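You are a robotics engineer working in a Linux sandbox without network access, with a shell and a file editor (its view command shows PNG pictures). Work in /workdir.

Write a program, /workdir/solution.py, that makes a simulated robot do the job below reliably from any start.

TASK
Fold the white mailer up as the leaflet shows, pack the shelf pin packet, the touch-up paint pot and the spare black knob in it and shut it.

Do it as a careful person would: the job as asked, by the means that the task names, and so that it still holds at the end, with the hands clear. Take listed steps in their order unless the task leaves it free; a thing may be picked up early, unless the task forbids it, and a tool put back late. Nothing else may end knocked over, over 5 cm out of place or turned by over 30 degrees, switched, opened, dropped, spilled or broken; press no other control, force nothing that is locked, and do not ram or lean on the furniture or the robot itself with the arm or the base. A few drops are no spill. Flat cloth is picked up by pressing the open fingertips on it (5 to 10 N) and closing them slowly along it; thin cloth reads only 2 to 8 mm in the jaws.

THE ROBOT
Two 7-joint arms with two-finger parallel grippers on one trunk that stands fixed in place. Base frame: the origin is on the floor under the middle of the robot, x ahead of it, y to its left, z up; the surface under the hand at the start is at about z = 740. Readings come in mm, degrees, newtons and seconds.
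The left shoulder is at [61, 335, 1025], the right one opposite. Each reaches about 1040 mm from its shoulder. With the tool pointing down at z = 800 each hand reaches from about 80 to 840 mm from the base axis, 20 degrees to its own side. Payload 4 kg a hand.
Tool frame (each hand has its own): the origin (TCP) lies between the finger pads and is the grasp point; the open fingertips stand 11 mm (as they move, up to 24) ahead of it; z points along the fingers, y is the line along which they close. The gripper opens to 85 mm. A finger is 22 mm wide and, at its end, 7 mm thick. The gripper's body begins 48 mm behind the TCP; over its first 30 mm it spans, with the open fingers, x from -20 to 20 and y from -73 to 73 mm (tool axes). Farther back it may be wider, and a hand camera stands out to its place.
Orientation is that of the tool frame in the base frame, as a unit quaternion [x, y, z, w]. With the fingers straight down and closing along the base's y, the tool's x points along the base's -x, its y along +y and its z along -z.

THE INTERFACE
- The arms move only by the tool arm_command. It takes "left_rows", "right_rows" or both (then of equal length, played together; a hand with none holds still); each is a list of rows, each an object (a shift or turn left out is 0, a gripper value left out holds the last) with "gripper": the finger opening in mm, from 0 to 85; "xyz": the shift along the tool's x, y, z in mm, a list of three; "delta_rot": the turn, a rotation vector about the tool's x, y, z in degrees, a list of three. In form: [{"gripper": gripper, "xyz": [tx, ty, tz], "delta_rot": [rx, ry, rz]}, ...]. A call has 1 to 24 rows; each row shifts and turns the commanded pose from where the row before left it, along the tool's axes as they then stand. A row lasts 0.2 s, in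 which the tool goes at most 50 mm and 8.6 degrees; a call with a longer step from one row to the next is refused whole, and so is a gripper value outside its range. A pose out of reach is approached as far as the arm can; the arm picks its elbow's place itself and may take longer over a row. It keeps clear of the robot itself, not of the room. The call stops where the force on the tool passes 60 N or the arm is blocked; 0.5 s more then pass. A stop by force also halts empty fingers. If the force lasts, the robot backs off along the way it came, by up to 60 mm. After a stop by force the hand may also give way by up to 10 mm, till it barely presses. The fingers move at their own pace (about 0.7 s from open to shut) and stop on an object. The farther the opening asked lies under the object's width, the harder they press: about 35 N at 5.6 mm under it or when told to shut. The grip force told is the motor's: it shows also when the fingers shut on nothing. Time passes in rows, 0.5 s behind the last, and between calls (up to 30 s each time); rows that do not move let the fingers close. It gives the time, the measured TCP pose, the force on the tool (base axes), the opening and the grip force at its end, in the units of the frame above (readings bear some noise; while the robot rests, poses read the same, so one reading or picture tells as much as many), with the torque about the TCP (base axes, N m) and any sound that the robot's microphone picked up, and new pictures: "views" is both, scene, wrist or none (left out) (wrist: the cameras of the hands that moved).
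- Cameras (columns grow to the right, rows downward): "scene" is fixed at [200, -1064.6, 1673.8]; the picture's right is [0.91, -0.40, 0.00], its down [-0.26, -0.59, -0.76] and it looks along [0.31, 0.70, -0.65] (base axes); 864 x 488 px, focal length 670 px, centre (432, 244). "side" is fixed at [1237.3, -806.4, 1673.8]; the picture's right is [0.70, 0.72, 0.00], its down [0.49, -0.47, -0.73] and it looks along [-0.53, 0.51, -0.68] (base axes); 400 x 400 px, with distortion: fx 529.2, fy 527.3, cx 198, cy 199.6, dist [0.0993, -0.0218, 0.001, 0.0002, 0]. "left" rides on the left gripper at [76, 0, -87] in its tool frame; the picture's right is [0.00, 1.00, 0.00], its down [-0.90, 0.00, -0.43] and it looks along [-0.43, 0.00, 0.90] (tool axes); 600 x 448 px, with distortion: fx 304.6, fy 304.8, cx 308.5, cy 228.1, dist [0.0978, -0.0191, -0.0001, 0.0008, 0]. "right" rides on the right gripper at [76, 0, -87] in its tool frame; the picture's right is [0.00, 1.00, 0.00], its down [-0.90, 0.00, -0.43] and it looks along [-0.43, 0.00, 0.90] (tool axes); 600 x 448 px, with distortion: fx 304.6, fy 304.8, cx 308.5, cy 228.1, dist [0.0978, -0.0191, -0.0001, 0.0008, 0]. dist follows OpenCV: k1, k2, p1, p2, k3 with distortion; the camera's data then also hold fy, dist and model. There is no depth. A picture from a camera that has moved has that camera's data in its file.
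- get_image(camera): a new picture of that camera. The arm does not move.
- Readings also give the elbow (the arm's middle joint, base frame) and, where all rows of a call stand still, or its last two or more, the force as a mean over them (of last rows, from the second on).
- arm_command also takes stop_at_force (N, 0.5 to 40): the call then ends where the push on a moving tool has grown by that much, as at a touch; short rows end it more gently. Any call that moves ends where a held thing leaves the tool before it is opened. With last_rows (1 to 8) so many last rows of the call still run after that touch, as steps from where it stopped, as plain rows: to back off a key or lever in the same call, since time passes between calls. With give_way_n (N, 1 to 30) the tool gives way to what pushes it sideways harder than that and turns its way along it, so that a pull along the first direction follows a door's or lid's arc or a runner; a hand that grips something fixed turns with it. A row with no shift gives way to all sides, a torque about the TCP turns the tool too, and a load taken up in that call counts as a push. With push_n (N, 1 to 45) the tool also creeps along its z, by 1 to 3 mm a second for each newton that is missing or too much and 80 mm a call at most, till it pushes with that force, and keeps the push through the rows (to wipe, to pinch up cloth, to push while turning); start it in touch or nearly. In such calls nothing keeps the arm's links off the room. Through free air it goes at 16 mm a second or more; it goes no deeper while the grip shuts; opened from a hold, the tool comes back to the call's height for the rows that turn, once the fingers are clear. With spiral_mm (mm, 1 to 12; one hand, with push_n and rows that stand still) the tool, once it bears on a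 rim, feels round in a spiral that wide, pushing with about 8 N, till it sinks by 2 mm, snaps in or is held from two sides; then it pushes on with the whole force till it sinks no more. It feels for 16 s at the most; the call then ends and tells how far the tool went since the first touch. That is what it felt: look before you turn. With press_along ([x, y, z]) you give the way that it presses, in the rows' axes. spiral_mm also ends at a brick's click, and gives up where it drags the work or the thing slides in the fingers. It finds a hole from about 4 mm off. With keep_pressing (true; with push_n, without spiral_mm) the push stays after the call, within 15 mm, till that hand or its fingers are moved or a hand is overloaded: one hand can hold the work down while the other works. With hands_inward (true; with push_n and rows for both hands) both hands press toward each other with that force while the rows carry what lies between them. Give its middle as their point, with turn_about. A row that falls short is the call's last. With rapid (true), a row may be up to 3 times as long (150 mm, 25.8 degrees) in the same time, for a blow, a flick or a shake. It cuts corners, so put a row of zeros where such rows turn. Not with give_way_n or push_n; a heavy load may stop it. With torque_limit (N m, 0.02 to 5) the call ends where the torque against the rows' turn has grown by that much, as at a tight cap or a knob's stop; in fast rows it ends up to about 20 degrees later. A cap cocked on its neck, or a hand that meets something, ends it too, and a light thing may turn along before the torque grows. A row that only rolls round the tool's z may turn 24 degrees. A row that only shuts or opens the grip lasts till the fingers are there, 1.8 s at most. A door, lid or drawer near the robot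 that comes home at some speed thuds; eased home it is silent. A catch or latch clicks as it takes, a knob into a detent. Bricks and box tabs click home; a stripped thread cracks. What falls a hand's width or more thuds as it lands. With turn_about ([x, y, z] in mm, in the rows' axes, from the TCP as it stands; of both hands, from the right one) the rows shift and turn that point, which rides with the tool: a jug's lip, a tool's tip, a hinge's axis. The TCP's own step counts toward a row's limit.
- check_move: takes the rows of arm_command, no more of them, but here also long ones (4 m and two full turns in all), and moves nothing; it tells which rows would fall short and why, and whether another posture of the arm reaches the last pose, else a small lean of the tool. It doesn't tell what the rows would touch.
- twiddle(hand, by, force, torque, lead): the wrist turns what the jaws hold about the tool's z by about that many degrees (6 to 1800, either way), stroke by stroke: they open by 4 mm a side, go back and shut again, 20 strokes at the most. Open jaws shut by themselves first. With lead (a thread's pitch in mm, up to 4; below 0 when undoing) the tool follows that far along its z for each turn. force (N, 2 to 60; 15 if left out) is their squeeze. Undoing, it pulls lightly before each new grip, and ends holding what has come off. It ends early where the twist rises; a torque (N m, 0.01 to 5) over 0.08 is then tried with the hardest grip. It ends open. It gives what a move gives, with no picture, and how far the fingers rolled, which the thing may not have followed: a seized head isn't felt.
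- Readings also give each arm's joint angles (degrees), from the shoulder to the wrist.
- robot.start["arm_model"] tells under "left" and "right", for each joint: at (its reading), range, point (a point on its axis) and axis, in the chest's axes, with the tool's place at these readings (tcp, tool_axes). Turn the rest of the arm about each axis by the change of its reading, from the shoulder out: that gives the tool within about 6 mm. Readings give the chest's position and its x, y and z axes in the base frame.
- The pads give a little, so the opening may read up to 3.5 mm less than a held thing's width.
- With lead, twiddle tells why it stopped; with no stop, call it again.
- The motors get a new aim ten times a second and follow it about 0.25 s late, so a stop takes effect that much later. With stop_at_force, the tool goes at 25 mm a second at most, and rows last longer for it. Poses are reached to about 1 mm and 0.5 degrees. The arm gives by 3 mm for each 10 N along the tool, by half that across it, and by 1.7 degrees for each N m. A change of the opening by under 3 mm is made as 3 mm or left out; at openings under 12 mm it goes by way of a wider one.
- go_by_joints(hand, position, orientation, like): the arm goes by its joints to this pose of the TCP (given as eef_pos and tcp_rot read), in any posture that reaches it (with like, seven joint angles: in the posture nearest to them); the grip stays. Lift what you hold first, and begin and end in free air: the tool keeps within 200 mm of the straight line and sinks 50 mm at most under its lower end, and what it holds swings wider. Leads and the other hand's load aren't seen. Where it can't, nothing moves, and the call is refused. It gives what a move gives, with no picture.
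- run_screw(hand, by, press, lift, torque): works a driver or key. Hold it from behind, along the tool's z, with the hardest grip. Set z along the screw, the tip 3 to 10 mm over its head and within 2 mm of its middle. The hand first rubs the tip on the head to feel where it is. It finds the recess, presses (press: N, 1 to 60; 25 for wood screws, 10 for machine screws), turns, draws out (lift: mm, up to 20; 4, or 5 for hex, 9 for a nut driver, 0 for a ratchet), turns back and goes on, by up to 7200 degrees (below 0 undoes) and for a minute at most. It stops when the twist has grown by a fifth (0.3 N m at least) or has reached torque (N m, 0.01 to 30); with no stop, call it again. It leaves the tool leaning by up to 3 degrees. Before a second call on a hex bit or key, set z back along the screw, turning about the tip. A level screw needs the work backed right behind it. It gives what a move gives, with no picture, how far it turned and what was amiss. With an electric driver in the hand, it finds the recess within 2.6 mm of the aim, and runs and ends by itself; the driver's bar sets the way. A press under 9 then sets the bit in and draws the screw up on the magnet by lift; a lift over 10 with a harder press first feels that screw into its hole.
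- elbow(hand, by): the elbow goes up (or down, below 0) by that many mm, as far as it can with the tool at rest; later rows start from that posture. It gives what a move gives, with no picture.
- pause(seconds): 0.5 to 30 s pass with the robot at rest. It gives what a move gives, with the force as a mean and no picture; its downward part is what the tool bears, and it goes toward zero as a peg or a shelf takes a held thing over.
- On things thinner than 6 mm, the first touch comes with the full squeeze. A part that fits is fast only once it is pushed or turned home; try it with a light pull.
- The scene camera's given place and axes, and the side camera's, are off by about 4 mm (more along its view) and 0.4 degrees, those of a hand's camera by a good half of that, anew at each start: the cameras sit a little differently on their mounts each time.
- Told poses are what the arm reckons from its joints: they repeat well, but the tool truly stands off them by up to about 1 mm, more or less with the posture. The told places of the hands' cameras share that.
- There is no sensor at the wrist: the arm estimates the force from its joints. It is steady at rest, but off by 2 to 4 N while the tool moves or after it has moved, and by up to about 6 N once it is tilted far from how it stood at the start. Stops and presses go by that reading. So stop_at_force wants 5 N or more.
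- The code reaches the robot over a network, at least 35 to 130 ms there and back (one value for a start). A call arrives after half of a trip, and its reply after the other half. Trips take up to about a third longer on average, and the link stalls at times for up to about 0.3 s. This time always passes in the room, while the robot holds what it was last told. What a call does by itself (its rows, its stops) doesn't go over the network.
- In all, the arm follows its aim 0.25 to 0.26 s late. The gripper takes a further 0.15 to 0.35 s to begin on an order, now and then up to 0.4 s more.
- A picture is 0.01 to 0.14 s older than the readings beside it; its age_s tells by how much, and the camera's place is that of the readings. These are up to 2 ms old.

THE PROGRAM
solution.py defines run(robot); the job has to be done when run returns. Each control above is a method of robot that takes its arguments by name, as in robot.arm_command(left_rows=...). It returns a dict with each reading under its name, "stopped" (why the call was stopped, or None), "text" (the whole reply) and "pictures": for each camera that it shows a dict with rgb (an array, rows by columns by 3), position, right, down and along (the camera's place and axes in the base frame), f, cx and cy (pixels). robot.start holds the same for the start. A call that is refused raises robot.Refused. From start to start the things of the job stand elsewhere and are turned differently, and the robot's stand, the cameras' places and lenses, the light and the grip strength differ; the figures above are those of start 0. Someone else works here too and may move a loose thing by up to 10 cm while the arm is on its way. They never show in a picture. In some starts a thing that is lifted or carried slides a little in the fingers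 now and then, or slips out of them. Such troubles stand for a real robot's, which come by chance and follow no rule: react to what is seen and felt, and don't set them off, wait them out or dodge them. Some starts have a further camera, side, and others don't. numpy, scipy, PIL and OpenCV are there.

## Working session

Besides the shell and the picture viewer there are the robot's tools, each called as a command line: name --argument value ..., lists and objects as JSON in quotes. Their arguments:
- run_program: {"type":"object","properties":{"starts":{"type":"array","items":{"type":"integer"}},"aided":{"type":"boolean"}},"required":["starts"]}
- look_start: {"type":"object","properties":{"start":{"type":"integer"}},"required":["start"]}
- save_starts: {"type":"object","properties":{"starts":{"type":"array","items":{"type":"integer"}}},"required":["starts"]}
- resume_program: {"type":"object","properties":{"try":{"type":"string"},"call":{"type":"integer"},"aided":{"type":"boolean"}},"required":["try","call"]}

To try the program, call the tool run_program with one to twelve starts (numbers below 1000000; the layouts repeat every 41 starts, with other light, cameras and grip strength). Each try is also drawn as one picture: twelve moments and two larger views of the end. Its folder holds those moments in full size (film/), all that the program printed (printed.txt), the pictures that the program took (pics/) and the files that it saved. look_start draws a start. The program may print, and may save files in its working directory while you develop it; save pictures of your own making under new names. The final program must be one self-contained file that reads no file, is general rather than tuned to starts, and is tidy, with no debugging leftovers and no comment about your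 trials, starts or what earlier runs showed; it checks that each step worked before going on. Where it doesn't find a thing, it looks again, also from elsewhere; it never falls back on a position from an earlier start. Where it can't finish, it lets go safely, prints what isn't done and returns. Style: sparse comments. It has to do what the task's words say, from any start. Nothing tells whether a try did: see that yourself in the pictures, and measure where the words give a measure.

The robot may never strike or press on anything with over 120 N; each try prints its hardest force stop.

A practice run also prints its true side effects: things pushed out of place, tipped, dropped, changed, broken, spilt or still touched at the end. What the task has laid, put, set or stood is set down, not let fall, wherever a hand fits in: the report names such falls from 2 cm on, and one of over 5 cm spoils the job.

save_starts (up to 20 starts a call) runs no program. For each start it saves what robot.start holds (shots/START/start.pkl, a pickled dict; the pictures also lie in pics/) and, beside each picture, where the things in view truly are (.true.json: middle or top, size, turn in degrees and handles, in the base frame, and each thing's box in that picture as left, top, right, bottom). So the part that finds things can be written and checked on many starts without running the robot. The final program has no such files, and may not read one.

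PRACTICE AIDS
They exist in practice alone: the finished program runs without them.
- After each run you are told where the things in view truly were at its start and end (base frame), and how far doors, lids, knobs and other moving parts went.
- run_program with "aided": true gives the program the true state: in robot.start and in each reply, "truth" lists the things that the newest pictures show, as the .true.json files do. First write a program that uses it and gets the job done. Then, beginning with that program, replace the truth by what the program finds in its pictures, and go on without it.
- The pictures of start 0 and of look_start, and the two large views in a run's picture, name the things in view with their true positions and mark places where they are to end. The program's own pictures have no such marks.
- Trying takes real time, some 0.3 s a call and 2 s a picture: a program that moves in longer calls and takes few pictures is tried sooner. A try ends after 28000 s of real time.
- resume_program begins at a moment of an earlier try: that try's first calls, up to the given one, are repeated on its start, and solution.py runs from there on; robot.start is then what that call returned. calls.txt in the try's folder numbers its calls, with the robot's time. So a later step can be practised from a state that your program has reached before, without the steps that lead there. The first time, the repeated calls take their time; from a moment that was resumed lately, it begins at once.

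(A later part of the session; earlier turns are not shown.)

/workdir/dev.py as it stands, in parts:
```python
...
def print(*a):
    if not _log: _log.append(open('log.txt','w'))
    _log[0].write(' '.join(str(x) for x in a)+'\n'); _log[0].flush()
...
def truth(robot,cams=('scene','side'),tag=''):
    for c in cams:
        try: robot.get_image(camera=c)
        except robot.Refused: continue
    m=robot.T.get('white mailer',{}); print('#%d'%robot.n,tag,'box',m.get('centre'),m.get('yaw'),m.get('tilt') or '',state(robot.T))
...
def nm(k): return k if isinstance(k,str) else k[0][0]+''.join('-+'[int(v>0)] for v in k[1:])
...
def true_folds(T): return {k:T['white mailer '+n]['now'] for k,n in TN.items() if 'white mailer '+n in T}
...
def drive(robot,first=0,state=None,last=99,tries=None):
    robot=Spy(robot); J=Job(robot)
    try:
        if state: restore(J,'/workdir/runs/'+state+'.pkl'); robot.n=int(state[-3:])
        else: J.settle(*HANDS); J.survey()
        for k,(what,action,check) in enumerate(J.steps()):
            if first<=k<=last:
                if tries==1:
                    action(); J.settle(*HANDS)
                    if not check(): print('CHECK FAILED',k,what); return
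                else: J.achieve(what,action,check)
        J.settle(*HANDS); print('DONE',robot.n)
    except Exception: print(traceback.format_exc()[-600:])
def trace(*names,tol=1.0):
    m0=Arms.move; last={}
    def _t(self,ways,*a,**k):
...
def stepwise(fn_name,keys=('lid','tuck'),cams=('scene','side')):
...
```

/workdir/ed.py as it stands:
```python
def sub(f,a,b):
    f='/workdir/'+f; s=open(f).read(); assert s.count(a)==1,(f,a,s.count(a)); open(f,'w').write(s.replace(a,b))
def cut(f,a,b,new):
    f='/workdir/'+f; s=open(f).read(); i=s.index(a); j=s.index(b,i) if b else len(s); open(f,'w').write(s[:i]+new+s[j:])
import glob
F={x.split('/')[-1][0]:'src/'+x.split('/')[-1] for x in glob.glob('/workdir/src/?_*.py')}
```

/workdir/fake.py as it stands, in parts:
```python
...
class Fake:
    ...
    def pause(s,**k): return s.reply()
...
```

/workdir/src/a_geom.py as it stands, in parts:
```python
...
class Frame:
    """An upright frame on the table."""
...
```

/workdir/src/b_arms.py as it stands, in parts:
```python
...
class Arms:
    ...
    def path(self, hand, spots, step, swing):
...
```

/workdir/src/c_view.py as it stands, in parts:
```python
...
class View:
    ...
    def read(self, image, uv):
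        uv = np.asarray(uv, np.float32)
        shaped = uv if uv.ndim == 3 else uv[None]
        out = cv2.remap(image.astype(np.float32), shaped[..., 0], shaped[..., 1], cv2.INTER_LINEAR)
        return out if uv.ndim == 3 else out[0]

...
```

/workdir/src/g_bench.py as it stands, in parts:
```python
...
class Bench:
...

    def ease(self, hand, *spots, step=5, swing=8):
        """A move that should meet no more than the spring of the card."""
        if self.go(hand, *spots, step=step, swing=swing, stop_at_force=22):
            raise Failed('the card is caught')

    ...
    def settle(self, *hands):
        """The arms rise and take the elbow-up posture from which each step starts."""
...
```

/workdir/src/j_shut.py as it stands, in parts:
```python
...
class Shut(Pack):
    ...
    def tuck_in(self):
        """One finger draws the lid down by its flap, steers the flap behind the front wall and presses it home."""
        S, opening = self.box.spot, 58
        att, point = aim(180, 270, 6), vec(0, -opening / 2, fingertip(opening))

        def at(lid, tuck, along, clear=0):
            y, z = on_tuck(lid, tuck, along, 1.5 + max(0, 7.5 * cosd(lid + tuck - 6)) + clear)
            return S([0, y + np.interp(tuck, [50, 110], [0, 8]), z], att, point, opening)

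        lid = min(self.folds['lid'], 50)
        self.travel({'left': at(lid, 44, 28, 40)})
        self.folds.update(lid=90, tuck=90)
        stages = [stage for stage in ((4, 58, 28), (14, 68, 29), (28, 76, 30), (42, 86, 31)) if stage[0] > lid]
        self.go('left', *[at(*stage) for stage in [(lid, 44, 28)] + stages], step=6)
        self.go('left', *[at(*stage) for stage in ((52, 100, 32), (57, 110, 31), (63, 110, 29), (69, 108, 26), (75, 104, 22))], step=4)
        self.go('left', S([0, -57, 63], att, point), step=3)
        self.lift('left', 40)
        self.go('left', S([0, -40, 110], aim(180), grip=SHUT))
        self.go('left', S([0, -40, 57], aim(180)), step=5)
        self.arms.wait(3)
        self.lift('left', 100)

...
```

```bash
cd /workdir && ./L | cut -c1-600; ls runs/083*/pics
```

```text
961.7 {'front': 90.4, 'back': 90.6, 'lid': 61.7, 'tuck': 103.7, ('outer', 1): 89.6, ('top', 1): 80.7, ('inner', 1): 98.6, ('wing', 1): 92.6, ('top', -1): 93.1, ('inner', -1): 86.2, ('wing', -1): 91.3}
time: 961.7
left_eef_pos: [506.8, -42.5, 839.7]
left_tcp_rot: [0.998, -0.002, 0.004, 0.055]
left_force: [-2.2, 3.2, 18.5]
left_ft_torque: [-0.13, -0.07, -0.02]
left_gripper_width: 62.0
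left_gripper_force: 8.2
left_joint angles: [18.3, 50.8, -36.6, 77.9, 28.3, 55.9, -57.8]
left_elbow: [369.1, 235.0, 1294.0]
right_eef_pos: [508.1, -138.4, 786.1]
right_tcp_rot: [0.661, -0.661, -0.252, -0.252]
right_force: [0.9, -2.8, 1.5]
right_ft_torque: [-0.18, 0.15, 0.02]
right_gripper_width: 76.8
right_gripper_force: 1.2
right_joint angles: [-29.4, 59.2, -43.6, 105.3, -12.1, 26.9, -76.5]
right_elbow: [369.9, -512.0, 1243.8]
left joints allow a turn about the tool's z of: [260.0, -170.0]
chest position: [-0.4, -0.2, 1024.9]
chest axes: [[1.0, 0.0, 0.0003], [0.0, 1.0, 0.0], [-0.0003, 0.0, 1.0]]
459_scene.json
459_scene.png
460_side.json
460_side.png
```

```bash
cd /workdir && ./R - <<'E'
from ed import *
sub(F['j'],"np.interp(tuck, [50, 110], [0, 8])","np.interp(tuck, [50, 110], [0, OFF])")
E
cat > solution.py <<'E'
import sys; sys.path.insert(0,'/workdir'); import dev
def run(robot):
    dev.OFF=18; dev.AIDED=1; dev.VERBOSE=1; dev.stepwise('tuck_in',cams=('scene',)); dev.drive(robot, 10, '080_start7/state_390', tries=1)
    robot.pause(seconds=30); robot.pause(seconds=30); r=robot.get_image(camera='scene'); dev.print(dev.true_folds({t['name']:t for t in r['truth']}))
E
```

```text
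(no output)
```

resume_program --try "080_start7" --call 390 --aided true

```text
start 7: the program ran to its end; ended at 1069 s after 65 calls; force stops 0; side effects: none; picture: runs/084_start7/film.png
truly, at the start (base frame, mm): white mailer middle [517.0, -157.0, 741.0], turned -66.0 degrees; shelf pin packet middle [599.0, 99.0, 750.0], turned -136.0 degrees; white mailer inside top [521.0, -156.0, 743.0], turned -66.0 degrees; touch-up paint pot middle [482.0, 98.0, 755.0], turned -117.0 degrees; spare black knob middle [714.0, 56.0, 752.0], turned -31.0 degrees; white mailer right wall top middle [578.0, -295.0, 741.0], turned to 0.0 degrees (shut 90.0, open 0.0); white mailer right inner wall middle [591.0, -325.0, 741.0], turned to 0.0 degrees (shut 90.0, open 0.0); white mailer right outer wall middle [565.0, -265.0, 741.0], turned to -0.0 degrees (shut 90.0, open 0.0); white mailer right front ear middle [484.0, -292.0, 741.0], turned to -0.0 degrees (shut 90.0, open 0.0); white mailer right back ear middle [639.0, -224.0, 741.0], turned to 0.0 degrees (shut 90.0, open 0.0); white mailer front wall middle [439.0, -192.0, 741.0], turned to 0.0 degrees (shut 90.0, open 0.0); white mailer left inner wall middle [444.0, 10.0, 741.0], turned to 0.0 degrees (shut 90.0, open 0.0); white mailer left back ear middle [551.0, -23.0, 741.0], turned to 0.0 degrees (shut 90.0, open 0.0); white mailer left wall top middle [457.0, -19.0, 741.0], turned to 0.0 degrees (shut 90.0, open 0.0); white mailer back wall middle [596.0, -123.0, 741.0], turned to -0.0 degrees (shut 90.0, open 0.0); white mailer left lid wing middle [635.0, 2.0, 741.0], turned to 0.0 degrees (shut 90.0, open 0.0)
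truly, at the end (base frame, mm): white mailer middle [509.0, -62.0, 741.0], turned 180.0 degrees; shelf pin packet middle [504.0, -89.0, 753.0], turned 90.0 degrees; white mailer inside top [509.0, -66.0, 743.0], turned 180.0 degrees; touch-up paint pot middle [535.0, -41.0, 758.0], turned -117.0 degrees; spare black knob middle [480.0, -42.0, 755.0], turned -64.0 degrees; green cloth middle [576.0, -649.0, 741.0], its own corners [[415.0, -839.0, 741.0], [720.0, -837.0, 741.0], [727.0, -472.0, 741.0], [421.0, -474.0, 741.0]], 100% lying open
truly, parts that move: white mailer right wall top turns from 90 (shut) to 0 (open) degrees: 0 at the start, 0 to 80.9 on the way, 80.9 at the end; white mailer right inner wall turns from 90 (shut) to 0 (open) degrees: 0 at the start, 0 to 98.6 on the way, 98.3 at the end; white mailer right outer wall turns from 90 (shut) to 0 (open) degrees: -0 at the start, -0 to 89.6 on the way, 89.6 at the end; white mailer right front ear turns from 90 (shut) to 0 (open) degrees: -0 at the start, -0 to -0 on the way, -0 at the end; white mailer right back ear turns from 90 (shut) to 0 (open) degrees: 0 at the start, 0 to 0 on the way, 0 at the end; white mailer front wall turns from 90 (shut) to 0 (open) degrees: 0 at the start, 0 to 90.1 on the way, 89.5 at the end; white mailer left inner wall turns from 90 (shut) to 0 (open) degrees: 0 at the start, 0 to 86.6 on the way, 86.6 at the end; white mailer left back ear turns from 90 (shut) to 0 (open) degrees: 0 at the start, 0 to 0 on the way, 0 at the end
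```

```bash
cd /workdir && ./L | cut -c1-300
```

```text
  S#404 47 pt [ -0.5  42.7 197.1] F [1. 1. 0.] box [-0.8 -0.8  1. ] 0  lid=3 tuck=44
  S#406 47 pt [  0.   29.6 189.3] F [0. 0. 1.] box [-0.8 -0.8  1. ] 0  lid=7 tuck=44
  S#408 47 pt [ -0.5   7.3 176.1] F [2. 0. 2.] box [-0.8 -0.8  1. ] 0  lid=17 tuck=50
  S#410 47 pt [ -0.4 -16.8 154.8] F [0. 0. 5.] box [-0.8 -0.8  1. ] 0  lid=29 tuck=66
  S#412 47 pt [ -0.5 -33.2 127.4] F [ 1. -4.  6.] box [-0.8  1.2  1. ] 0  lid=43 tuck=82
  S#414 48 pt [ -1.1 -35.4 105. ] F [ 0. -7.  7.] box [-1.8  2.2  1. ] 0  lid=54 tuck=110
  S#416 48 pt [ -0.7 -27.7  92.8] F [ 1. -3.  4.] box [-0.8  2.2  1. ] 0  lid=48 tuck=126
  S#418 48 pt [ -0.2 -28.5  84.2] F [ 2. -0.  4.] box [-0.8  2.2  1. ] 0  lid=43 tuck=126
  S#420 48 pt [  0.  -28.6  79.9] F [1. 1. 8.] box [-0.8  2.2  1. ] 0  lid=45 tuck=126
  S#422 48 pt [ -0.1 -32.4  73.9] F [ 3.  0. 11.] box [-0.8  2.2  1. ] 0  lid=55 tuck=125
  S#424 49 pt [ -0.3 -51.7  68.5] F [0. 4. 6.] box [ -0.8 -10.8   1. ] 0  lid=66 tuck=121
   note #425 tuck_in/lift ['stopped in row 3 (left hand): left tool']
  S#427 50 pt [  0.  -30.3 102.6] F [ 2. -1.  4.] box [ -0.8 -11.8   1. ] 0  lid=58 tuck=111
  S#429 50 pt [ -0.4 -30.3 140.9] F [0. 1. 1.] box [-0.8 -9.8  1. ] 0  lid=40 tuck=89
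  S#431 51 pt [ -0.2 -38.8 113.4] F [-1.  1.  5.] box [ -0.8 -17.8   1. ] 0  lid=50 tuck=131
   note #432 shut/tuck_in ['stopped in row 11 (left hand): left tool']
  S#434 52 pt [  0.1 -39.9  58.2] F [ 0. -0.  6.] box [-2.8  1.2  1. ] 0  lid=92 tuck=88
  S#437 54 pt [ -0.3 -39.8  95.8] F [0. 1. 1.] box [-2.8  1.2  1. ] 0  lid=92 tuck=88
  S#439 54 pt [  0.3 -39.7 196.7] F [ 1.  0. -1.] box [-2.8  1.2  1. ] 0  lid=92 tuck=88
#450 stands 509,-62,180 q0.91 lid=92 | err [-0.5  0.2 -0.1] bw=91 fw=90 Liw=87 Llidwing=91 Low=90 Lwt=93 lid=92 Riw=98 Rlidwing=93 Row=90 Rwt=81 tuck=88
DONE 452
{}
```

```bash
cd /workdir && ./R - <<'E'
from ed import *
sub(F['j'],"[0, OFF])","[0, 12])")
sub(F['j'],"""        self.go('left', *[at(*stage) for stage in ((52, 100, 32), (57, 110, 31), (63, 110, 29), (69, 108, 26), (75, 104, 22))], step=4)
""","""        stages = (52, 100, 32), (57, 110, 31), (63, 110, 29), (69, 108, 26), (75, 104, 22)
        self.ease('left', *[at(*stage) for stage in stages], step=4, force=13)
""")
sub(F['g'],"def ease(self, hand, *spots, step=5, swing=8):","def ease(self, hand, *spots, step=5, swing=8, force=22):")
sub(F['g'],"stop_at_force=22)","stop_at_force=force)")
sub('dev.py',"J.settle(*HANDS); print('DONE',robot.n)","""J.settle(*HANDS); print('DONE',robot.n)
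        if AIDED:
            truth(robot,tag='end'); T=robot.T; m=T['white mailer']; B=Frame(*m['centre'][:2],TABLE,m['yaw'])
            print('END',*[f'{nm(k)}={v:.0f}' for k,v in true_folds(T).items() if abs(v-90)>4.5])""")
E
cat > S <<'E'
#!/usr/bin/env python
import sys,glob,re,os
n=sys.argv[1] if len(sys.argv)>1 else sorted(os.listdir('/workdir/runs'))[-1][:3]
for d in sorted(glob.glob(f'/workdir/runs/{n}_*'),key=lambda d:int(d.split('start')[1])):
    L=open(d+'/log.txt').read().split('\n'); print('==',os.path.basename(d),'drags',sum('lay_out' in l for l in L),'changed',[int(l.split()[1]) for l in L if 'changed' in l])
    for l in L:
        m=re.search(r'q(\d\.\d+).*err \[(.*?)\]',l)
        if m:
            e=[abs(float(x)) for x in m[2].split()]
            odd=re.search(r'(front|back|lid|w[+-]|o[+-])=(\d+) \|',l)
            if float(m[1])<0.75 or max(e[:2])>4 or e[2]>2 or 'NOT' in l or odd and int(odd[2])<80: print(l[:170])
        elif l.strip() and not re.search(r"lock_wall \['heard: click(, click)?'\]|changed|\{'|end box",l): print(l[:200])
E
chmod +x S; ./D
```

```text
(no output)
```

run_program --starts '[1,2,4,6,9,10,15,22]' --aided true

```text
start 1: the program ran to its end; ended at 1145 s after 497 calls; force stops 0; side effects: none; picture: runs/085_start1/film.png
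truly, at the start (base frame, mm): white mailer middle [550.0, -132.0, 742.0], turned 165.0 degrees; shelf pin packet middle [486.0, 66.0, 750.0], turned 3.0 degrees; white mailer inside top [549.0, -136.0, 743.0], turned 165.0 degrees; touch-up paint pot middle [388.0, 43.0, 755.0], turned 112.0 degrees; spare black knob middle [555.0, 51.0, 752.0], turned -81.0 degrees; white mailer lid middle [506.0, -297.0, 742.0], turned to 0.3 degrees (shut 90.0, open 0.0); white mailer right lid wing middle [410.0, -272.0, 742.0], turned to -0.0 degrees (shut 90.0, open 0.0); white mailer back wall middle [528.0, -215.0, 742.0], turned to 0.1 degrees (shut 90.0, open 0.0); white mailer right back ear middle [422.0, -186.0, 742.0], turned to -0.0 degrees (shut 90.0, open 0.0); white mailer tuck flap middle [485.0, -375.0, 743.0], turned to 0.1 degrees (shut 90.0, open 0.0); white mailer right front ear middle [465.0, -22.0, 742.0], turned to 0.0 degrees (shut 90.0, open 0.0); white mailer left lid wing middle [601.0, -323.0, 742.0], turned to -0.0 degrees (shut 90.0, open 0.0); white mailer left back ear middle [634.0, -242.0, 742.0], turned to -0.0 degrees (shut 90.0, open 0.0); white mailer right outer wall middle [436.0, -102.0, 742.0], turned to -0.0 degrees (shut 90.0, open 0.0); white mailer right wall top middle [404.0, -93.0, 742.0], turned to 0.0 degrees (shut 90.0, open 0.0); white mailer right inner wall middle [373.0, -85.0, 742.0], turned to 0.0 degrees (shut 90.0, open 0.0)
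truly, at the end (base frame, mm): white mailer middle [471.0, -76.0, 741.0], turned 180.0 degrees; shelf pin packet middle [467.0, -102.0, 753.0], turned -91.0 degrees; white mailer inside top [471.0, -80.0, 743.0], turned 180.0 degrees; touch-up paint pot middle [494.0, -56.0, 758.0], turned 117.0 degrees; spare black knob middle [446.0, -59.0, 755.0], turned -173.0 degrees; green cloth middle [526.0, -599.0, 741.0], its own corners [[365.0, -789.0, 741.0], [670.0, -787.0, 741.0], [676.0, -422.0, 741.0], [372.0, -424.0, 741.0]], 100% lying open
truly, parts that move: white mailer lid turns from 90 (shut) to 0 (open) degrees: 0.3 at the start, -4.3 to 91.5 on the way, 91.5 at the end; white mailer right lid wing turns from 90 (shut) to 0 (open) degrees: -0 at the start, -16 to 160.8 on the way, 94.9 at the end; white mailer back wall turns from 90 (shut) to 0 (open) degrees: 0.1 at the start, -0 to 148.2 on the way, 90.9 at the end; white mailer right back ear turns from 90 (shut) to 0 (open) degrees: -0 at the start, -28 to 164.7 on the way, 89.5 at the end; white mailer tuck flap turns from 90 (shut) to 0 (open) degrees: 0.1 at the start, -0.6 to 114.5 on the way, 88 at the end; white mailer right front ear turns from 90 (shut) to 0 (open) degrees: 0 at the start, -4.1 to 155.2 on the way, 89.5 at the end; white mailer left lid wing turns from 90 (shut) to 0 (open) degrees: -0 at the start, -15 to 157.5 on the way, 93.1 at the end; white mailer left back ear turns from 90 (shut) to 0 (open) degrees: -0 at the start, -28 to 155.8 on the way, 89.5 at the end

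start 2: the program ran to its end; ended at 1033 s after 433 calls; force stops 0; side effects: none; picture: runs/085_start2/film.png
truly, at the start (base frame, mm): white mailer middle [562.0, -134.0, 741.0], turned -174.0 degrees; shelf pin packet middle [538.0, 90.0, 750.0], turned -59.0 degrees; white mailer inside top [562.0, -138.0, 743.0], turned -174.0 degrees; touch-up paint pot middle [400.0, 88.0, 755.0], turned 150.0 degrees; spare black knob middle [443.0, 25.0, 752.0], turned -95.0 degrees; white mailer right back ear middle [462.0, -230.0, 741.0], turned to 0.0 degrees (shut 90.0, open 0.0); white mailer back wall middle [571.0, -220.0, 741.0], turned to -0.0 degrees (shut 90.0, open 0.0); white mailer right lid wing middle [483.0, -315.0, 741.0], turned to 0.0 degrees (shut 90.0, open 0.0); white mailer right outer wall middle [445.0, -147.0, 741.0], turned to -0.0 degrees (shut 90.0, open 0.0); white mailer right wall top middle [412.0, -150.0, 741.0], turned to 0.0 degrees (shut 90.0, open 0.0); white mailer lid middle [581.0, -303.0, 741.0], turned to -0.0 degrees (shut 90.0, open 0.0); white mailer right inner wall middle [380.0, -154.0, 741.0], turned to 0.0 degrees (shut 90.0, open 0.0); white mailer right front ear middle [444.0, -62.0, 741.0], turned to -0.0 degrees (shut 90.0, open 0.0); white mailer tuck flap middle [589.0, -384.0, 741.0], turned to -0.0 degrees (shut 90.0, open 0.0); white mailer left back ear middle [680.0, -206.0, 741.0], turned to 0.0 degrees (shut 90.0, open 0.0); white mailer front wall middle [553.0, -49.0, 741.0], turned to 0.0 degrees (shut 90.0, open 0.0)
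truly, at the end (base frame, mm): white mailer middle [471.0, -65.0, 741.0], turned -180.0 degrees; shelf pin packet middle [470.0, -93.0, 753.0], turned -90.0 degrees; white mailer inside top [471.0, -69.0, 743.0], turned -180.0 degrees; touch-up paint pot middle [499.0, -44.0, 758.0], turned 151.0 degrees; spare black knob middle [440.0, -44.0, 755.0], turned -97.0 degrees; green cloth middle [526.0, -649.0, 741.0], its own corners [[365.0, -839.0, 741.0], [670.0, -837.0, 741.0], [677.0, -472.0, 741.0], [371.0, -474.0, 741.0]], 100% lying open
truly, parts that move: white mailer right back ear turns from 90 (shut) to 0 (open) degrees: 0 at the start, -54.2 to 172 on the way, 89.6 at the end; white mailer back wall turns from 90 (shut) to 0 (open) degrees: -0 at the start, -0 to 154.8 on the way, 90.9 at the end; white mailer right lid wing turns from 90 (shut) to 0 (open) degrees: 0 at the start, -15.2 to 156.6 on the way, 92.4 at the end; white mailer right outer wall turns from 90 (shut) to 0 (open) degrees: -0 at the start, -0.3 to 90.5 on the way, 89.6 at the end; white mailer right wall top turns from 90 (shut) to 0 (open) degrees: 0 at the start, -0.6 to 98.6 on the way, 81.3 at the end; white mailer lid turns from 90 (shut) to 0 (open) degrees: -0 at the start, -4.7 to 91.5 on the way, 91.5 at the end; white mailer right inner wall turns from 90 (shut) to 0 (open) degrees: 0 at the start, 0 to 109.7 on the way, 97.9 at the end; white mailer right front ear turns from 90 (shut) to 0 (open) degrees: -0 at the start, -41.4 to 151.7 on the way, 89.5 at the end

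start 4: the program ran to its end; ended at 1132 s after 485 calls; force stops 0; side effects: none; picture: runs/085_start4/film.png
truly, at the start (base frame, mm): white mailer middle [540.0, -238.0, 741.0], turned -75.0 degrees; shelf pin packet middle [557.0, 98.0, 750.0], turned 0.0 degrees; white mailer inside top [543.0, -237.0, 743.0], turned -75.0 degrees; touch-up paint pot middle [454.0, 49.0, 755.0], turned 115.0 degrees; spare black knob middle [519.0, 27.0, 752.0], turned -64.0 degrees; white mailer right front ear middle [487.0, -367.0, 741.0], turned to -0.0 degrees (shut 90.0, open 0.0); white mailer front wall middle [457.0, -261.0, 741.0], turned to 0.0 degrees (shut 90.0, open 0.0); white mailer right outer wall middle [571.0, -352.0, 741.0], turned to -0.0 degrees (shut 90.0, open 0.0); white mailer left inner wall middle [491.0, -62.0, 741.0], turned to 0.0 degrees (shut 90.0, open 0.0); white mailer right wall top middle [579.0, -384.0, 741.0], turned to 0.0 degrees (shut 90.0, open 0.0); white mailer right inner wall middle [588.0, -415.0, 741.0], turned to 0.0 degrees (shut 90.0, open 0.0); white mailer left wall top middle [500.0, -93.0, 741.0], turned to 0.0 degrees (shut 90.0, open 0.0); white mailer left back ear middle [592.0, -110.0, 741.0], turned to 0.0 degrees (shut 90.0, open 0.0); white mailer right back ear middle [650.0, -322.0, 741.0], turned to 0.0 degrees (shut 90.0, open 0.0); white mailer left outer wall middle [508.0, -124.0, 741.0], turned to -0.0 degrees (shut 90.0, open 0.0); white mailer left front ear middle [429.0, -155.0, 741.0], turned to -0.0 degrees (shut 90.0, open 0.0)
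truly, at the end (base frame, mm): white mailer middle [505.0, -55.0, 741.0], turned -180.0 degrees; shelf pin packet middle [506.0, -82.0, 753.0], turned 0.0 degrees; white mailer inside top [505.0, -59.0, 743.0], turned -180.0 degrees; touch-up paint pot middle [530.0, -37.0, 758.0], turned 83.0 degrees; spare black knob middle [476.0, -35.0, 755.0], turned -64.0 degrees; green cloth middle [576.0, -649.0, 741.0], its own corners [[415.0, -839.0, 741.0], [720.0, -838.0, 741.0], [726.0, -473.0, 741.0], [421.0, -474.0, 741.0]], 100% lying open
truly, parts that move: white mailer right front ear turns from 90 (shut) to 0 (open) degrees: -0 at the start, -39.7 to 156 on the way, 89.5 at the end; white mailer front wall turns from 90 (shut) to 0 (open) degrees: 0 at the start, 0 to 149.7 on the way, 89.4 at the end; white mailer right outer wall turns from 90 (shut) to 0 (open) degrees: -0 at the start, -0.3 to 90.5 on the way, 89.6 at the end; white mailer left inner wall turns from 90 (shut) to 0 (open) degrees: 0 at the start, 0 to 109.1 on the way, 93 at the end; white mailer right wall top turns from 90 (shut) to 0 (open) degrees: 0 at the start, -0.5 to 98.9 on the way, 81.1 at the end; white mailer right inner wall turns from 90 (shut) to 0 (open) degrees: 0 at the start, 0 to 109.2 on the way, 98.2 at the end; white mailer left wall top turns from 90 (shut) to 0 (open) degrees: 0 at the start, 0 to 91.1 on the way, 86.3 at the end; white mailer left back ear turns from 90 (shut) to 0 (open) degrees: 0 at the start, -27.8 to 157.4 on the way, 89.5 at the end

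start 6: the program ran to its end; ended at 1005 s after 471 calls; force stops 0; side effects: none; picture: runs/085_start6/film.png
truly, at the start (base frame, mm): white mailer middle [552.0, -84.0, 741.0], turned 173.0 degrees; shelf pin packet middle [526.0, 176.0, 750.0], turned -22.0 degrees; white mailer inside top [551.0, -88.0, 743.0], turned 173.0 degrees; touch-up paint pot middle [442.0, 155.0, 755.0], turned -156.0 degrees; spare black knob middle [522.0, 96.0, 752.0], turned -137.0 degrees; white mailer back wall middle [541.0, -170.0, 742.0], turned to 0.2 degrees (shut 90.0, open 0.0); white mailer lid middle [531.0, -254.0, 742.0], turned to 0.3 degrees (shut 90.0, open 0.0); white mailer right back ear middle [433.0, -155.0, 742.0], turned to -0.0 degrees (shut 90.0, open 0.0); white mailer right lid wing middle [433.0, -243.0, 742.0], turned to -0.0 degrees (shut 90.0, open 0.0); white mailer right outer wall middle [435.0, -70.0, 742.0], turned to 0.0 degrees (shut 90.0, open 0.0); white mailer left back ear middle [651.0, -182.0, 742.0], turned to -0.0 degrees (shut 90.0, open 0.0); white mailer left lid wing middle [629.0, -266.0, 742.0], turned to -0.0 degrees (shut 90.0, open 0.0); white mailer tuck flap middle [521.0, -334.0, 743.0], turned to 0.1 degrees (shut 90.0, open 0.0); white mailer right wall top middle [402.0, -66.0, 742.0], turned to -0.0 degrees (shut 90.0, open 0.0); white mailer left outer wall middle [669.0, -99.0, 741.0], turned to -0.0 degrees (shut 90.0, open 0.0); white mailer right inner wall middle [370.0, -62.0, 742.0], turned to -0.0 degrees (shut 90.0, open 0.0)
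truly, at the end (base frame, mm): white mailer middle [494.0, -299.0, 742.0], turned 90.0 degrees; shelf pin packet middle [526.0, 176.0, 750.0], turned -22.0 degrees; white mailer inside top [490.0, -299.0, 744.0], turned 90.0 degrees; touch-up paint pot middle [442.0, 155.0, 755.0], turned -156.0 degrees; spare black knob middle [522.0, 96.0, 752.0], turned -137.0 degrees; white mailer tuck flap middle [430.0, -297.0, 937.0], turned to -0.1 degrees (shut 90.0, open 0.0); white mailer right lid wing middle [433.0, -199.0, 856.0], turned to -2.0 degrees (shut 90.0, open 0.0); white mailer lid middle [433.0, -298.0, 856.0], turned to -0.7 degrees (shut 90.0, open 0.0); stain bottle middle [543.0, -797.0, 773.0], turned -90.0 degrees; filler tub middle [455.0, -797.0, 761.0], turned -90.0 degrees; green cloth middle [526.0, -553.0, 741.0], its own corners [[365.0, -739.0, 741.0], [670.0, -737.0, 741.0], [668.0, -374.0, 741.0], [376.0, -391.0, 741.0]], 99% lying open; white mailer left lid wing middle [432.0, -397.0, 858.0], turned to -1.8 degrees (shut 90.0, open 0.0); roller sleeve middle [625.0, -797.0, 778.0], turned 90.0 degrees; white mailer right inner wall middle [494.0, -139.0, 779.0], turned to 0.4 degrees (shut 90.0, open 0.0); white mailer right back ear middle [461.0, -215.0, 770.0], turned to 92.4 degrees (shut 90.0, open 0.0); white mailer left wall top middle [493.0, -384.0, 802.0], turned to 93.0 degrees (shut 90.0, open 0.0)
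truly, parts that move: white mailer back wall turns from 90 (shut) to 0 (open) degrees: 0.2 at the start, -0.3 to 154.3 on the way, 88.5 at the end; white mailer lid turns from 90 (shut) to 0 (open) degrees: 0.3 at the start, -7.3 to 12.1 on the way, -0.7 at the end; white mailer right back ear turns from 90 (shut) to 0 (open) degrees: -0 at the start, -52.5 to 168.2 on the way, 92.4 at the end; white mailer right lid wing turns from 90 (shut) to 0 (open) degrees: -0 at the start, -15.1 to 0.6 on the way, -2 at the end; white mailer right outer wall turns from 90 (shut) to 0 (open) degrees: 0 at the start, -0.4 to 12.5 on the way, 4.5 at the end; white mailer left back ear turns from 90 (shut) to 0 (open) degrees: -0 at the start, -52.5 to 158.5 on the way, 89.5 at the end; white mailer left lid wing turns from 90 (shut) to 0 (open) degrees: -0 at the start, -15.8 to 0.3 on the way, -1.8 at the end; white mailer tuck flap turns from 90 (shut) to 0 (open) degrees: 0.1 at the start, -0.1 to 4.2 on the way, -0.1 at the end

start 9: the program ran to its end; ended at 539 s after 213 calls; force stops 0; side effects: spares box left side is still touched; spares box left inner is still touched; picture: runs/085_start9/film.png
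truly, at the start (base frame, mm): white mailer middle [491.0, -149.0, 741.0], turned -42.0 degrees; shelf pin packet middle [715.0, 117.0, 750.0], turned 156.0 degrees; white mailer inside top [494.0, -146.0, 743.0], turned -42.0 degrees; touch-up paint pot middle [397.0, 147.0, 755.0], turned -122.0 degrees; spare black knob middle [460.0, 99.0, 752.0], turned 7.0 degrees; white mailer front wall middle [433.0, -212.0, 741.0], turned to 0.0 degrees (shut 90.0, open 0.0); white mailer left lid wing middle [534.0, 44.0, 741.0], turned to 0.0 degrees (shut 90.0, open 0.0); white mailer left front ear middle [353.0, -137.0, 741.0], turned to -0.0 degrees (shut 90.0, open 0.0); white mailer right front ear middle [515.0, -286.0, 741.0], turned to -0.0 degrees (shut 90.0, open 0.0); white mailer left outer wall middle [404.0, -69.0, 741.0], turned to -0.0 degrees (shut 90.0, open 0.0); white mailer left back ear middle [467.0, -13.0, 741.0], turned to 0.0 degrees (shut 90.0, open 0.0); white mailer left wall top middle [380.0, -47.0, 741.0], turned to -0.0 degrees (shut 90.0, open 0.0); white mailer tuck flap middle [661.0, 36.0, 741.0], turned to -0.0 degrees (shut 90.0, open 0.0); white mailer right outer wall middle [578.0, -229.0, 741.0], turned to -0.0 degrees (shut 90.0, open 0.0); white mailer back wall middle [549.0, -86.0, 741.0], turned to -0.0 degrees (shut 90.0, open 0.0); white mailer left inner wall middle [356.0, -25.0, 741.0], turned to 0.0 degrees (shut 90.0, open 0.0)
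truly, at the end (base frame, mm): white mailer middle [412.0, 27.0, 1072.0], turned 90.0 degrees; shelf pin packet middle [715.0, 117.0, 750.0], turned 156.0 degrees; white mailer inside top [408.0, 27.0, 1073.0], turned 90.0 degrees; touch-up paint pot middle [397.0, 147.0, 755.0], turned -122.0 degrees; spare black knob middle [523.0, 124.0, 752.0], turned 12.0 degrees; white mailer left inner wall middle [409.0, -55.0, 1104.0], turned to 104.6 degrees (shut 90.0, open 0.0); white mailer left outer wall middle [409.0, -61.0, 1102.0], turned to 89.8 degrees (shut 90.0, open 0.0); white mailer left wall top middle [406.0, -58.0, 1132.0], turned to 75.7 degrees (shut 90.0, open 0.0); white mailer left back ear middle [375.0, -58.0, 1099.0], turned to 89.5 degrees (shut 90.0, open 0.0); white mailer left front ear middle [440.0, -58.0, 1103.0], turned to 89.5 degrees (shut 90.0, open 0.0); white mailer left lid wing middle [332.0, -70.0, 1179.0], turned to -1.3 degrees (shut 90.0, open 0.0); white mailer back wall middle [350.0, 27.0, 1095.0], turned to 84.5 degrees (shut 90.0, open 0.0); white mailer front wall middle [465.0, 27.0, 1106.0], turned to 91.2 degrees (shut 90.0, open 0.0); white mailer lid middle [333.0, 28.0, 1177.0], turned to -0.1 degrees (shut 90.0, open 0.0); white mailer tuck flap middle [317.0, 29.0, 1256.0], turned to 0.7 degrees (shut 90.0, open 0.0); white mailer right back ear middle [346.0, 137.0, 1091.0], turned to -12.9 degrees (shut 90.0, open 0.0)
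truly, parts that move: white mailer front wall turns from 90 (shut) to 0 (open) degrees: 0 at the start, 0 to 150.3 on the way, 91.2 at the end; white mailer left lid wing turns from 90 (shut) to 0 (open) degrees: 0 at the start, -15.1 to 0.8 on the way, -1.3 at the end; white mailer left front ear turns from 90 (shut) to 0 (open) degrees: -0 at the start, -42.5 to 156.5 on the way, 89.5 at the end; white mailer right front ear turns from 90 (shut) to 0 (open) degrees: -0 at the start, -42.5 to 0.1 on the way, -13.6 at the end; white mailer left outer wall turns from 90 (shut) to 0 (open) degrees: -0 at the start, -0.1 to 90.5 on the way, 89.8 at the end; white mailer left back ear turns from 90 (shut) to 0 (open) degrees: 0 at the start, -27.8 to 156.8 on the way, 89.5 at the end; white mailer left wall top turns from 90 (shut) to 0 (open) degrees: -0 at the start, -0 to 97.6 on the way, 75.7 at the end; white mailer tuck flap turns from 90 (shut) to 0 (open) degrees: -0 at the start, -0 to 3.2 on the way, 0.7 at the end

start 10: the program ran to its end; ended at 1074 s after 449 calls; force stops 0; side effects: none; picture: runs/085_start10/film.png
truly, at the start (base frame, mm): white mailer middle [553.0, -133.0, 741.0], turned -87.0 degrees; shelf pin packet middle [664.0, 83.0, 750.0], turned -127.0 degrees; white mailer inside top [557.0, -133.0, 743.0], turned -87.0 degrees; touch-up paint pot middle [491.0, 134.0, 755.0], turned 175.0 degrees; spare black knob middle [757.0, 144.0, 752.0], turned 74.0 degrees; white mailer left inner wall middle [544.0, 49.0, 741.0], turned to 0.0 degrees (shut 90.0, open 0.0); white mailer front wall middle [468.0, -138.0, 741.0], turned to 0.0 degrees (shut 90.0, open 0.0); white mailer left wall top middle [545.0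, 17.0, 741.0], turned to 0.0 degrees (shut 90.0, open 0.0); white mailer right front ear middle [474.0, -248.0, 741.0], turned to -0.0 degrees (shut 90.0, open 0.0); white mailer left front ear middle [463.0, -28.0, 741.0], turned to -0.0 degrees (shut 90.0, open 0.0); white mailer left outer wall middle [547.0, -16.0, 741.0], turned to -0.0 degrees (shut 90.0, open 0.0); white mailer right outer wall middle [559.0, -251.0, 741.0], turned to -0.0 degrees (shut 90.0, open 0.0); white mailer right wall top middle [561.0, -284.0, 741.0], turned to 0.0 degrees (shut 90.0, open 0.0); white mailer left back ear middle [632.0, -19.0, 741.0], turned to 0.0 degrees (shut 90.0, open 0.0); white mailer back wall middle [639.0, -129.0, 741.0], turned to -0.0 degrees (shut 90.0, open 0.0); white mailer right inner wall middle [563.0, -316.0, 741.0], turned to 0.0 degrees (shut 90.0, open 0.0)
truly, at the end (base frame, mm): white mailer middle [554.0, 0.0, 741.0], turned 180.0 degrees; shelf pin packet middle [550.0, -24.0, 753.0], turned -90.0 degrees; white mailer inside top [554.0, -4.0, 743.0], turned 180.0 degrees; touch-up paint pot middle [579.0, 20.0, 758.0], turned 174.0 degrees; spare black knob middle [526.0, 23.0, 755.0], turned -60.0 degrees; green cloth middle [626.0, -599.0, 741.0], its own corners [[465.0, -789.0, 741.0], [770.0, -788.0, 741.0], [776.0, -422.0, 741.0], [471.0, -424.0, 741.0]], 100% lying open
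truly, parts that move: white mailer left inner wall turns from 90 (shut) to 0 (open) degrees: 0 at the start, 0 to 109.9 on the way, 88.8 at the end; white mailer front wall turns from 90 (shut) to 0 (open) degrees: 0 at the start, 0 to 149.4 on the way, 89.4 at the end; white mailer left wall top turns from 90 (shut) to 0 (open) degrees: 0 at the start, 0 to 98.5 on the way, 90.5 at the end; white mailer right front ear turns from 90 (shut) to 0 (open) degrees: -0 at the start, -38.5 to 163.1 on the way, 89.5 at the end; white mailer left front ear turns from 90 (shut) to 0 (open) degrees: -0 at the start, -38.5 to 163.5 on the way, 89.5 at the end; white mailer left outer wall turns from 90 (shut) to 0 (open) degrees: -0 at the start, -0 to 90.6 on the way, 89.5 at the end; white mailer right outer wall turns from 90 (shut) to 0 (open) degrees: -0 at the start, -0.3 to 90.5 on the way, 89.5 at the end; white mailer right wall top turns from 90 (shut) to 0 (open) degrees: 0 at the start, -0.8 to 99.2 on the way, 91.3 at the end

start 15: the program ran to its end; ended at 915 s after 402 calls; force stops 0; side effects: none; picture: runs/085_start15/film.png
truly, at the start (base frame, mm): white mailer middle [604.0, -167.0, 741.0], turned -22.0 degrees; shelf pin packet middle [481.0, 112.0, 750.0], turned 40.0 degrees; white mailer inside top [605.0, -163.0, 743.0], turned -22.0 degrees; touch-up paint pot middle [748.0, 147.0, 755.0], turned 157.0 degrees; spare black knob middle [582.0, 145.0, 752.0], turned 88.0 degrees; white mailer left front ear middle [470.0, -203.0, 741.0], turned to -0.0 degrees (shut 90.0, open 0.0); white mailer left outer wall middle [495.0, -122.0, 741.0], turned to -0.0 degrees (shut 90.0, open 0.0); white mailer front wall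 middle [571.0, -246.0, 741.0], turned to 0.0 degrees (shut 90.0, open 0.0); white mailer left wall top middle [464.0, -109.0, 741.0], turned to -0.0 degrees (shut 90.0, open 0.0); white mailer left inner wall middle [434.0, -97.0, 741.0], turned to -0.0 degrees (shut 90.0, open 0.0); white mailer left back ear middle [534.0, -47.0, 741.0], turned to 0.0 degrees (shut 90.0, open 0.0); white mailer back wall middle [636.0, -87.0, 741.0], turned to -0.0 degrees (shut 90.0, open 0.0); white mailer right front ear middle [673.0, -287.0, 741.0], turned to -0.0 degrees (shut 90.0, open 0.0); white mailer right outer wall middle [713.0, -212.0, 741.0], turned to -0.0 degrees (shut 90.0, open 0.0); white mailer left lid wing middle [578.0, 29.0, 741.0], turned to 0.0 degrees (shut 90.0, open 0.0); white mailer right back ear middle [737.0, -131.0, 741.0], turned to 0.0 degrees (shut 90.0, open 0.0)
truly, at the end (base frame, mm): white mailer middle [545.0, -172.0, 741.0], turned 90.0 degrees; shelf pin packet middle [481.0, 112.0, 750.0], turned 40.0 degrees; white mailer inside top [541.0, -172.0, 743.0], turned 90.0 degrees; touch-up paint pot middle [748.0, 147.0, 755.0], turned 157.0 degrees; spare black knob middle [582.0, 145.0, 752.0], turned 88.0 degrees; white mailer tuck flap middle [441.0, -172.0, 930.0], turned to 0.6 degrees (shut 90.0, open 0.0); white mailer lid middle [461.0, -172.0, 852.0], turned to 0.2 degrees (shut 90.0, open 0.0); white mailer left lid wing middle [460.0, -271.0, 853.0], turned to -3.2 degrees (shut 90.0, open 0.0); white mailer right lid wing middle [460.0, -73.0, 853.0], turned to 0.3 degrees (shut 90.0, open 0.0); white mailer back wall middle [481.0, -172.0, 770.0], turned to 75.8 degrees (shut 90.0, open 0.0); white mailer left back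 ear middle [506.0, -254.0, 775.0], turned to 95.4 degrees (shut 90.0, open 0.0); white mailer front wall middle [602.0, -172.0, 771.0], turned to 89.2 degrees (shut 90.0, open 0.0); white mailer left front ear middle [577.0, -257.0, 770.0], turned to 90.0 degrees (shut 90.0, open 0.0); white mailer left inner wall middle [545.0, -297.0, 776.0], turned to 33.4 degrees (shut 90.0, open 0.0); white mailer right back ear middle [472.0, -64.0, 767.0], turned to -22.0 degrees (shut 90.0, open 0.0); white mailer right front ear middle [610.0, -63.0, 770.0], turned to -20.3 degrees (shut 90.0, open 0.0)
truly, parts that move: white mailer left front ear turns from 90 (shut) to 0 (open) degrees: -0 at the start, -41.4 to 151.8 on the way, 90 at the end; white mailer left outer wall turns from 90 (shut) to 0 (open) degrees: -0 at the start, -2.5 to 37.3 on the way, 7 at the end; white mailer front wall turns from 90 (shut) to 0 (open) degrees: 0 at the start, 0 to 150.1 on the way, 89.2 at the end; white mailer left wall top turns from 90 (shut) to 0 (open) degrees: -0 at the start, -0 to 157.4 on the way, 93.6 at the end; white mailer left inner wall turns from 90 (shut) to 0 (open) degrees: -0 at the start, -1.5 to 69.8 on the way, 33.4 at the end; white mailer left back ear turns from 90 (shut) to 0 (open) degrees: 0 at the start, -45.2 to 163 on the way, 95.4 at the end; white mailer back wall turns from 90 (shut) to 0 (open) degrees: -0 at the start, -0 to 152.3 on the way, 75.8 at the end; white mailer right front ear turns from 90 (shut) to 0 (open) degrees: -0 at the start, -41.4 to 0.3 on the way, -20.3 at the end

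start 22: the program ran to its end; ended at 550 s after 218 calls; force stops 0; side effects: spares box left side is still touched; spares box left inner is still touched; picture: runs/085_start22/film.png
truly, at the start (base frame, mm): white mailer middle [536.0, -253.0, 741.0], turned 42.0 degrees; shelf pin packet middle [567.0, 62.0, 750.0], turned 27.0 degrees; white mailer inside top [533.0, -250.0, 743.0], turned 42.0 degrees; touch-up paint pot middle [443.0, 77.0, 755.0], turned -66.0 degrees; spare black knob middle [685.0, -21.0, 752.0], turned 101.0 degrees; white mailer left front ear middle [510.0, -390.0, 741.0], turned to -0.0 degrees (shut 90.0, open 0.0); white mailer left outer wall middle [447.0, -332.0, 741.0], turned to -0.0 degrees (shut 90.0, open 0.0); white mailer left wall top middle [423.0, -353.0, 741.0], turned to 0.0 degrees (shut 90.0, open 0.0); white mailer front wall middle [593.0, -318.0, 741.0], turned to 0.0 degrees (shut 90.0, open 0.0); white mailer left inner wall middle [399.0, -375.0, 741.0], turned to 0.0 degrees (shut 90.0, open 0.0); white mailer left back ear middle [397.0, -263.0, 741.0], turned to 0.0 degrees (shut 90.0, open 0.0); white mailer right lid wing middle [496.0, -60.0, 741.0], turned to 0.0 degrees (shut 90.0, open 0.0); white mailer right front ear middle [674.0, -244.0, 741.0], turned to -0.0 degrees (shut 90.0, open 0.0); white mailer back wall middle [479.0, -189.0, 741.0], turned to -0.0 degrees (shut 90.0, open 0.0); green cloth middle [526.0, -649.0, 741.0], its own corners [[365.0, -839.0, 741.0], [670.0, -837.0, 741.0], [677.0, -472.0, 741.0], [371.0, -474.0, 741.0]], 100% lying open; white mailer tuck flap middle [369.0, -65.0, 741.0], turned to -0.0 degrees (shut 90.0, open 0.0)
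truly, at the end (base frame, mm): white mailer middle [493.0, -153.0, 1083.0], turned -90.0 degrees; shelf pin packet middle [567.0, 62.0, 750.0], turned 27.0 degrees; white mailer inside top [497.0, -153.0, 1084.0], turned -90.0 degrees; touch-up paint pot middle [443.0, 77.0, 755.0], turned -66.0 degrees; spare black knob middle [685.0, -21.0, 752.0], turned 101.0 degrees; white mailer left outer wall middle [494.0, -65.0, 1113.0], turned to 90.3 degrees (shut 90.0, open 0.0); white mailer left inner wall middle [494.0, -71.0, 1116.0], turned to 116.6 degrees (shut 90.0, open 0.0); white mailer left back ear middle [528.0, -68.0, 1111.0], turned to 89.8 degrees (shut 90.0, open 0.0); white mailer left wall top middle [496.0, -69.0, 1143.0], turned to 63.2 degrees (shut 90.0, open 0.0); white mailer left front ear middle [463.0, -69.0, 1113.0], turned to 89.8 degrees (shut 90.0, open 0.0); white mailer back wall middle [554.0, -153.0, 1108.0], turned to 84.9 degrees (shut 90.0, open 0.0); white mailer front wall middle [439.0, -154.0, 1116.0], turned to 91.4 degrees (shut 90.0, open 0.0); white mailer left lid wing middle [569.0, -54.0, 1192.0], turned to -2.1 degrees (shut 90.0, open 0.0); white mailer lid middle [568.0, -153.0, 1191.0], turned to -1.3 degrees (shut 90.0, open 0.0); white mailer tuck flap middle [583.0, -153.0, 1271.0], turned to 0.7 degrees (shut 90.0, open 0.0); white mailer right back ear middle [563.0, -261.0, 1105.0], turned to -20.4 degrees (shut 90.0, open 0.0)
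truly, parts that move: white mailer left front ear turns from 90 (shut) to 0 (open) degrees: -0 at the start, -42.1 to 154.1 on the way, 89.8 at the end; white mailer left outer wall turns from 90 (shut) to 0 (open) degrees: -0 at the start, -0 to 90.5 on the way, 90.3 at the end; white mailer left wall top turns from 90 (shut) to 0 (open) degrees: 0 at the start, 0 to 92.7 on the way, 63.2 at the end; white mailer front wall turns from 90 (shut) to 0 (open) degrees: 0 at the start, 0 to 150.2 on the way, 91.4 at the end; white mailer left inner wall turns from 90 (shut) to 0 (open) degrees: 0 at the start, 0 to 132.1 on the way, 116.6 at the end; white mailer left back ear turns from 90 (shut) to 0 (open) degrees: 0 at the start, -40.5 to 161.6 on the way, 89.8 at the end; white mailer right lid wing turns from 90 (shut) to 0 (open) degrees: 0 at the start, 0 to 0.5 on the way, 0.4 at the end; white mailer right front ear turns from 90 (shut) to 0 (open) degrees: -0 at the start, -42.1 to 0.2 on the way, -14.7 at the end
```

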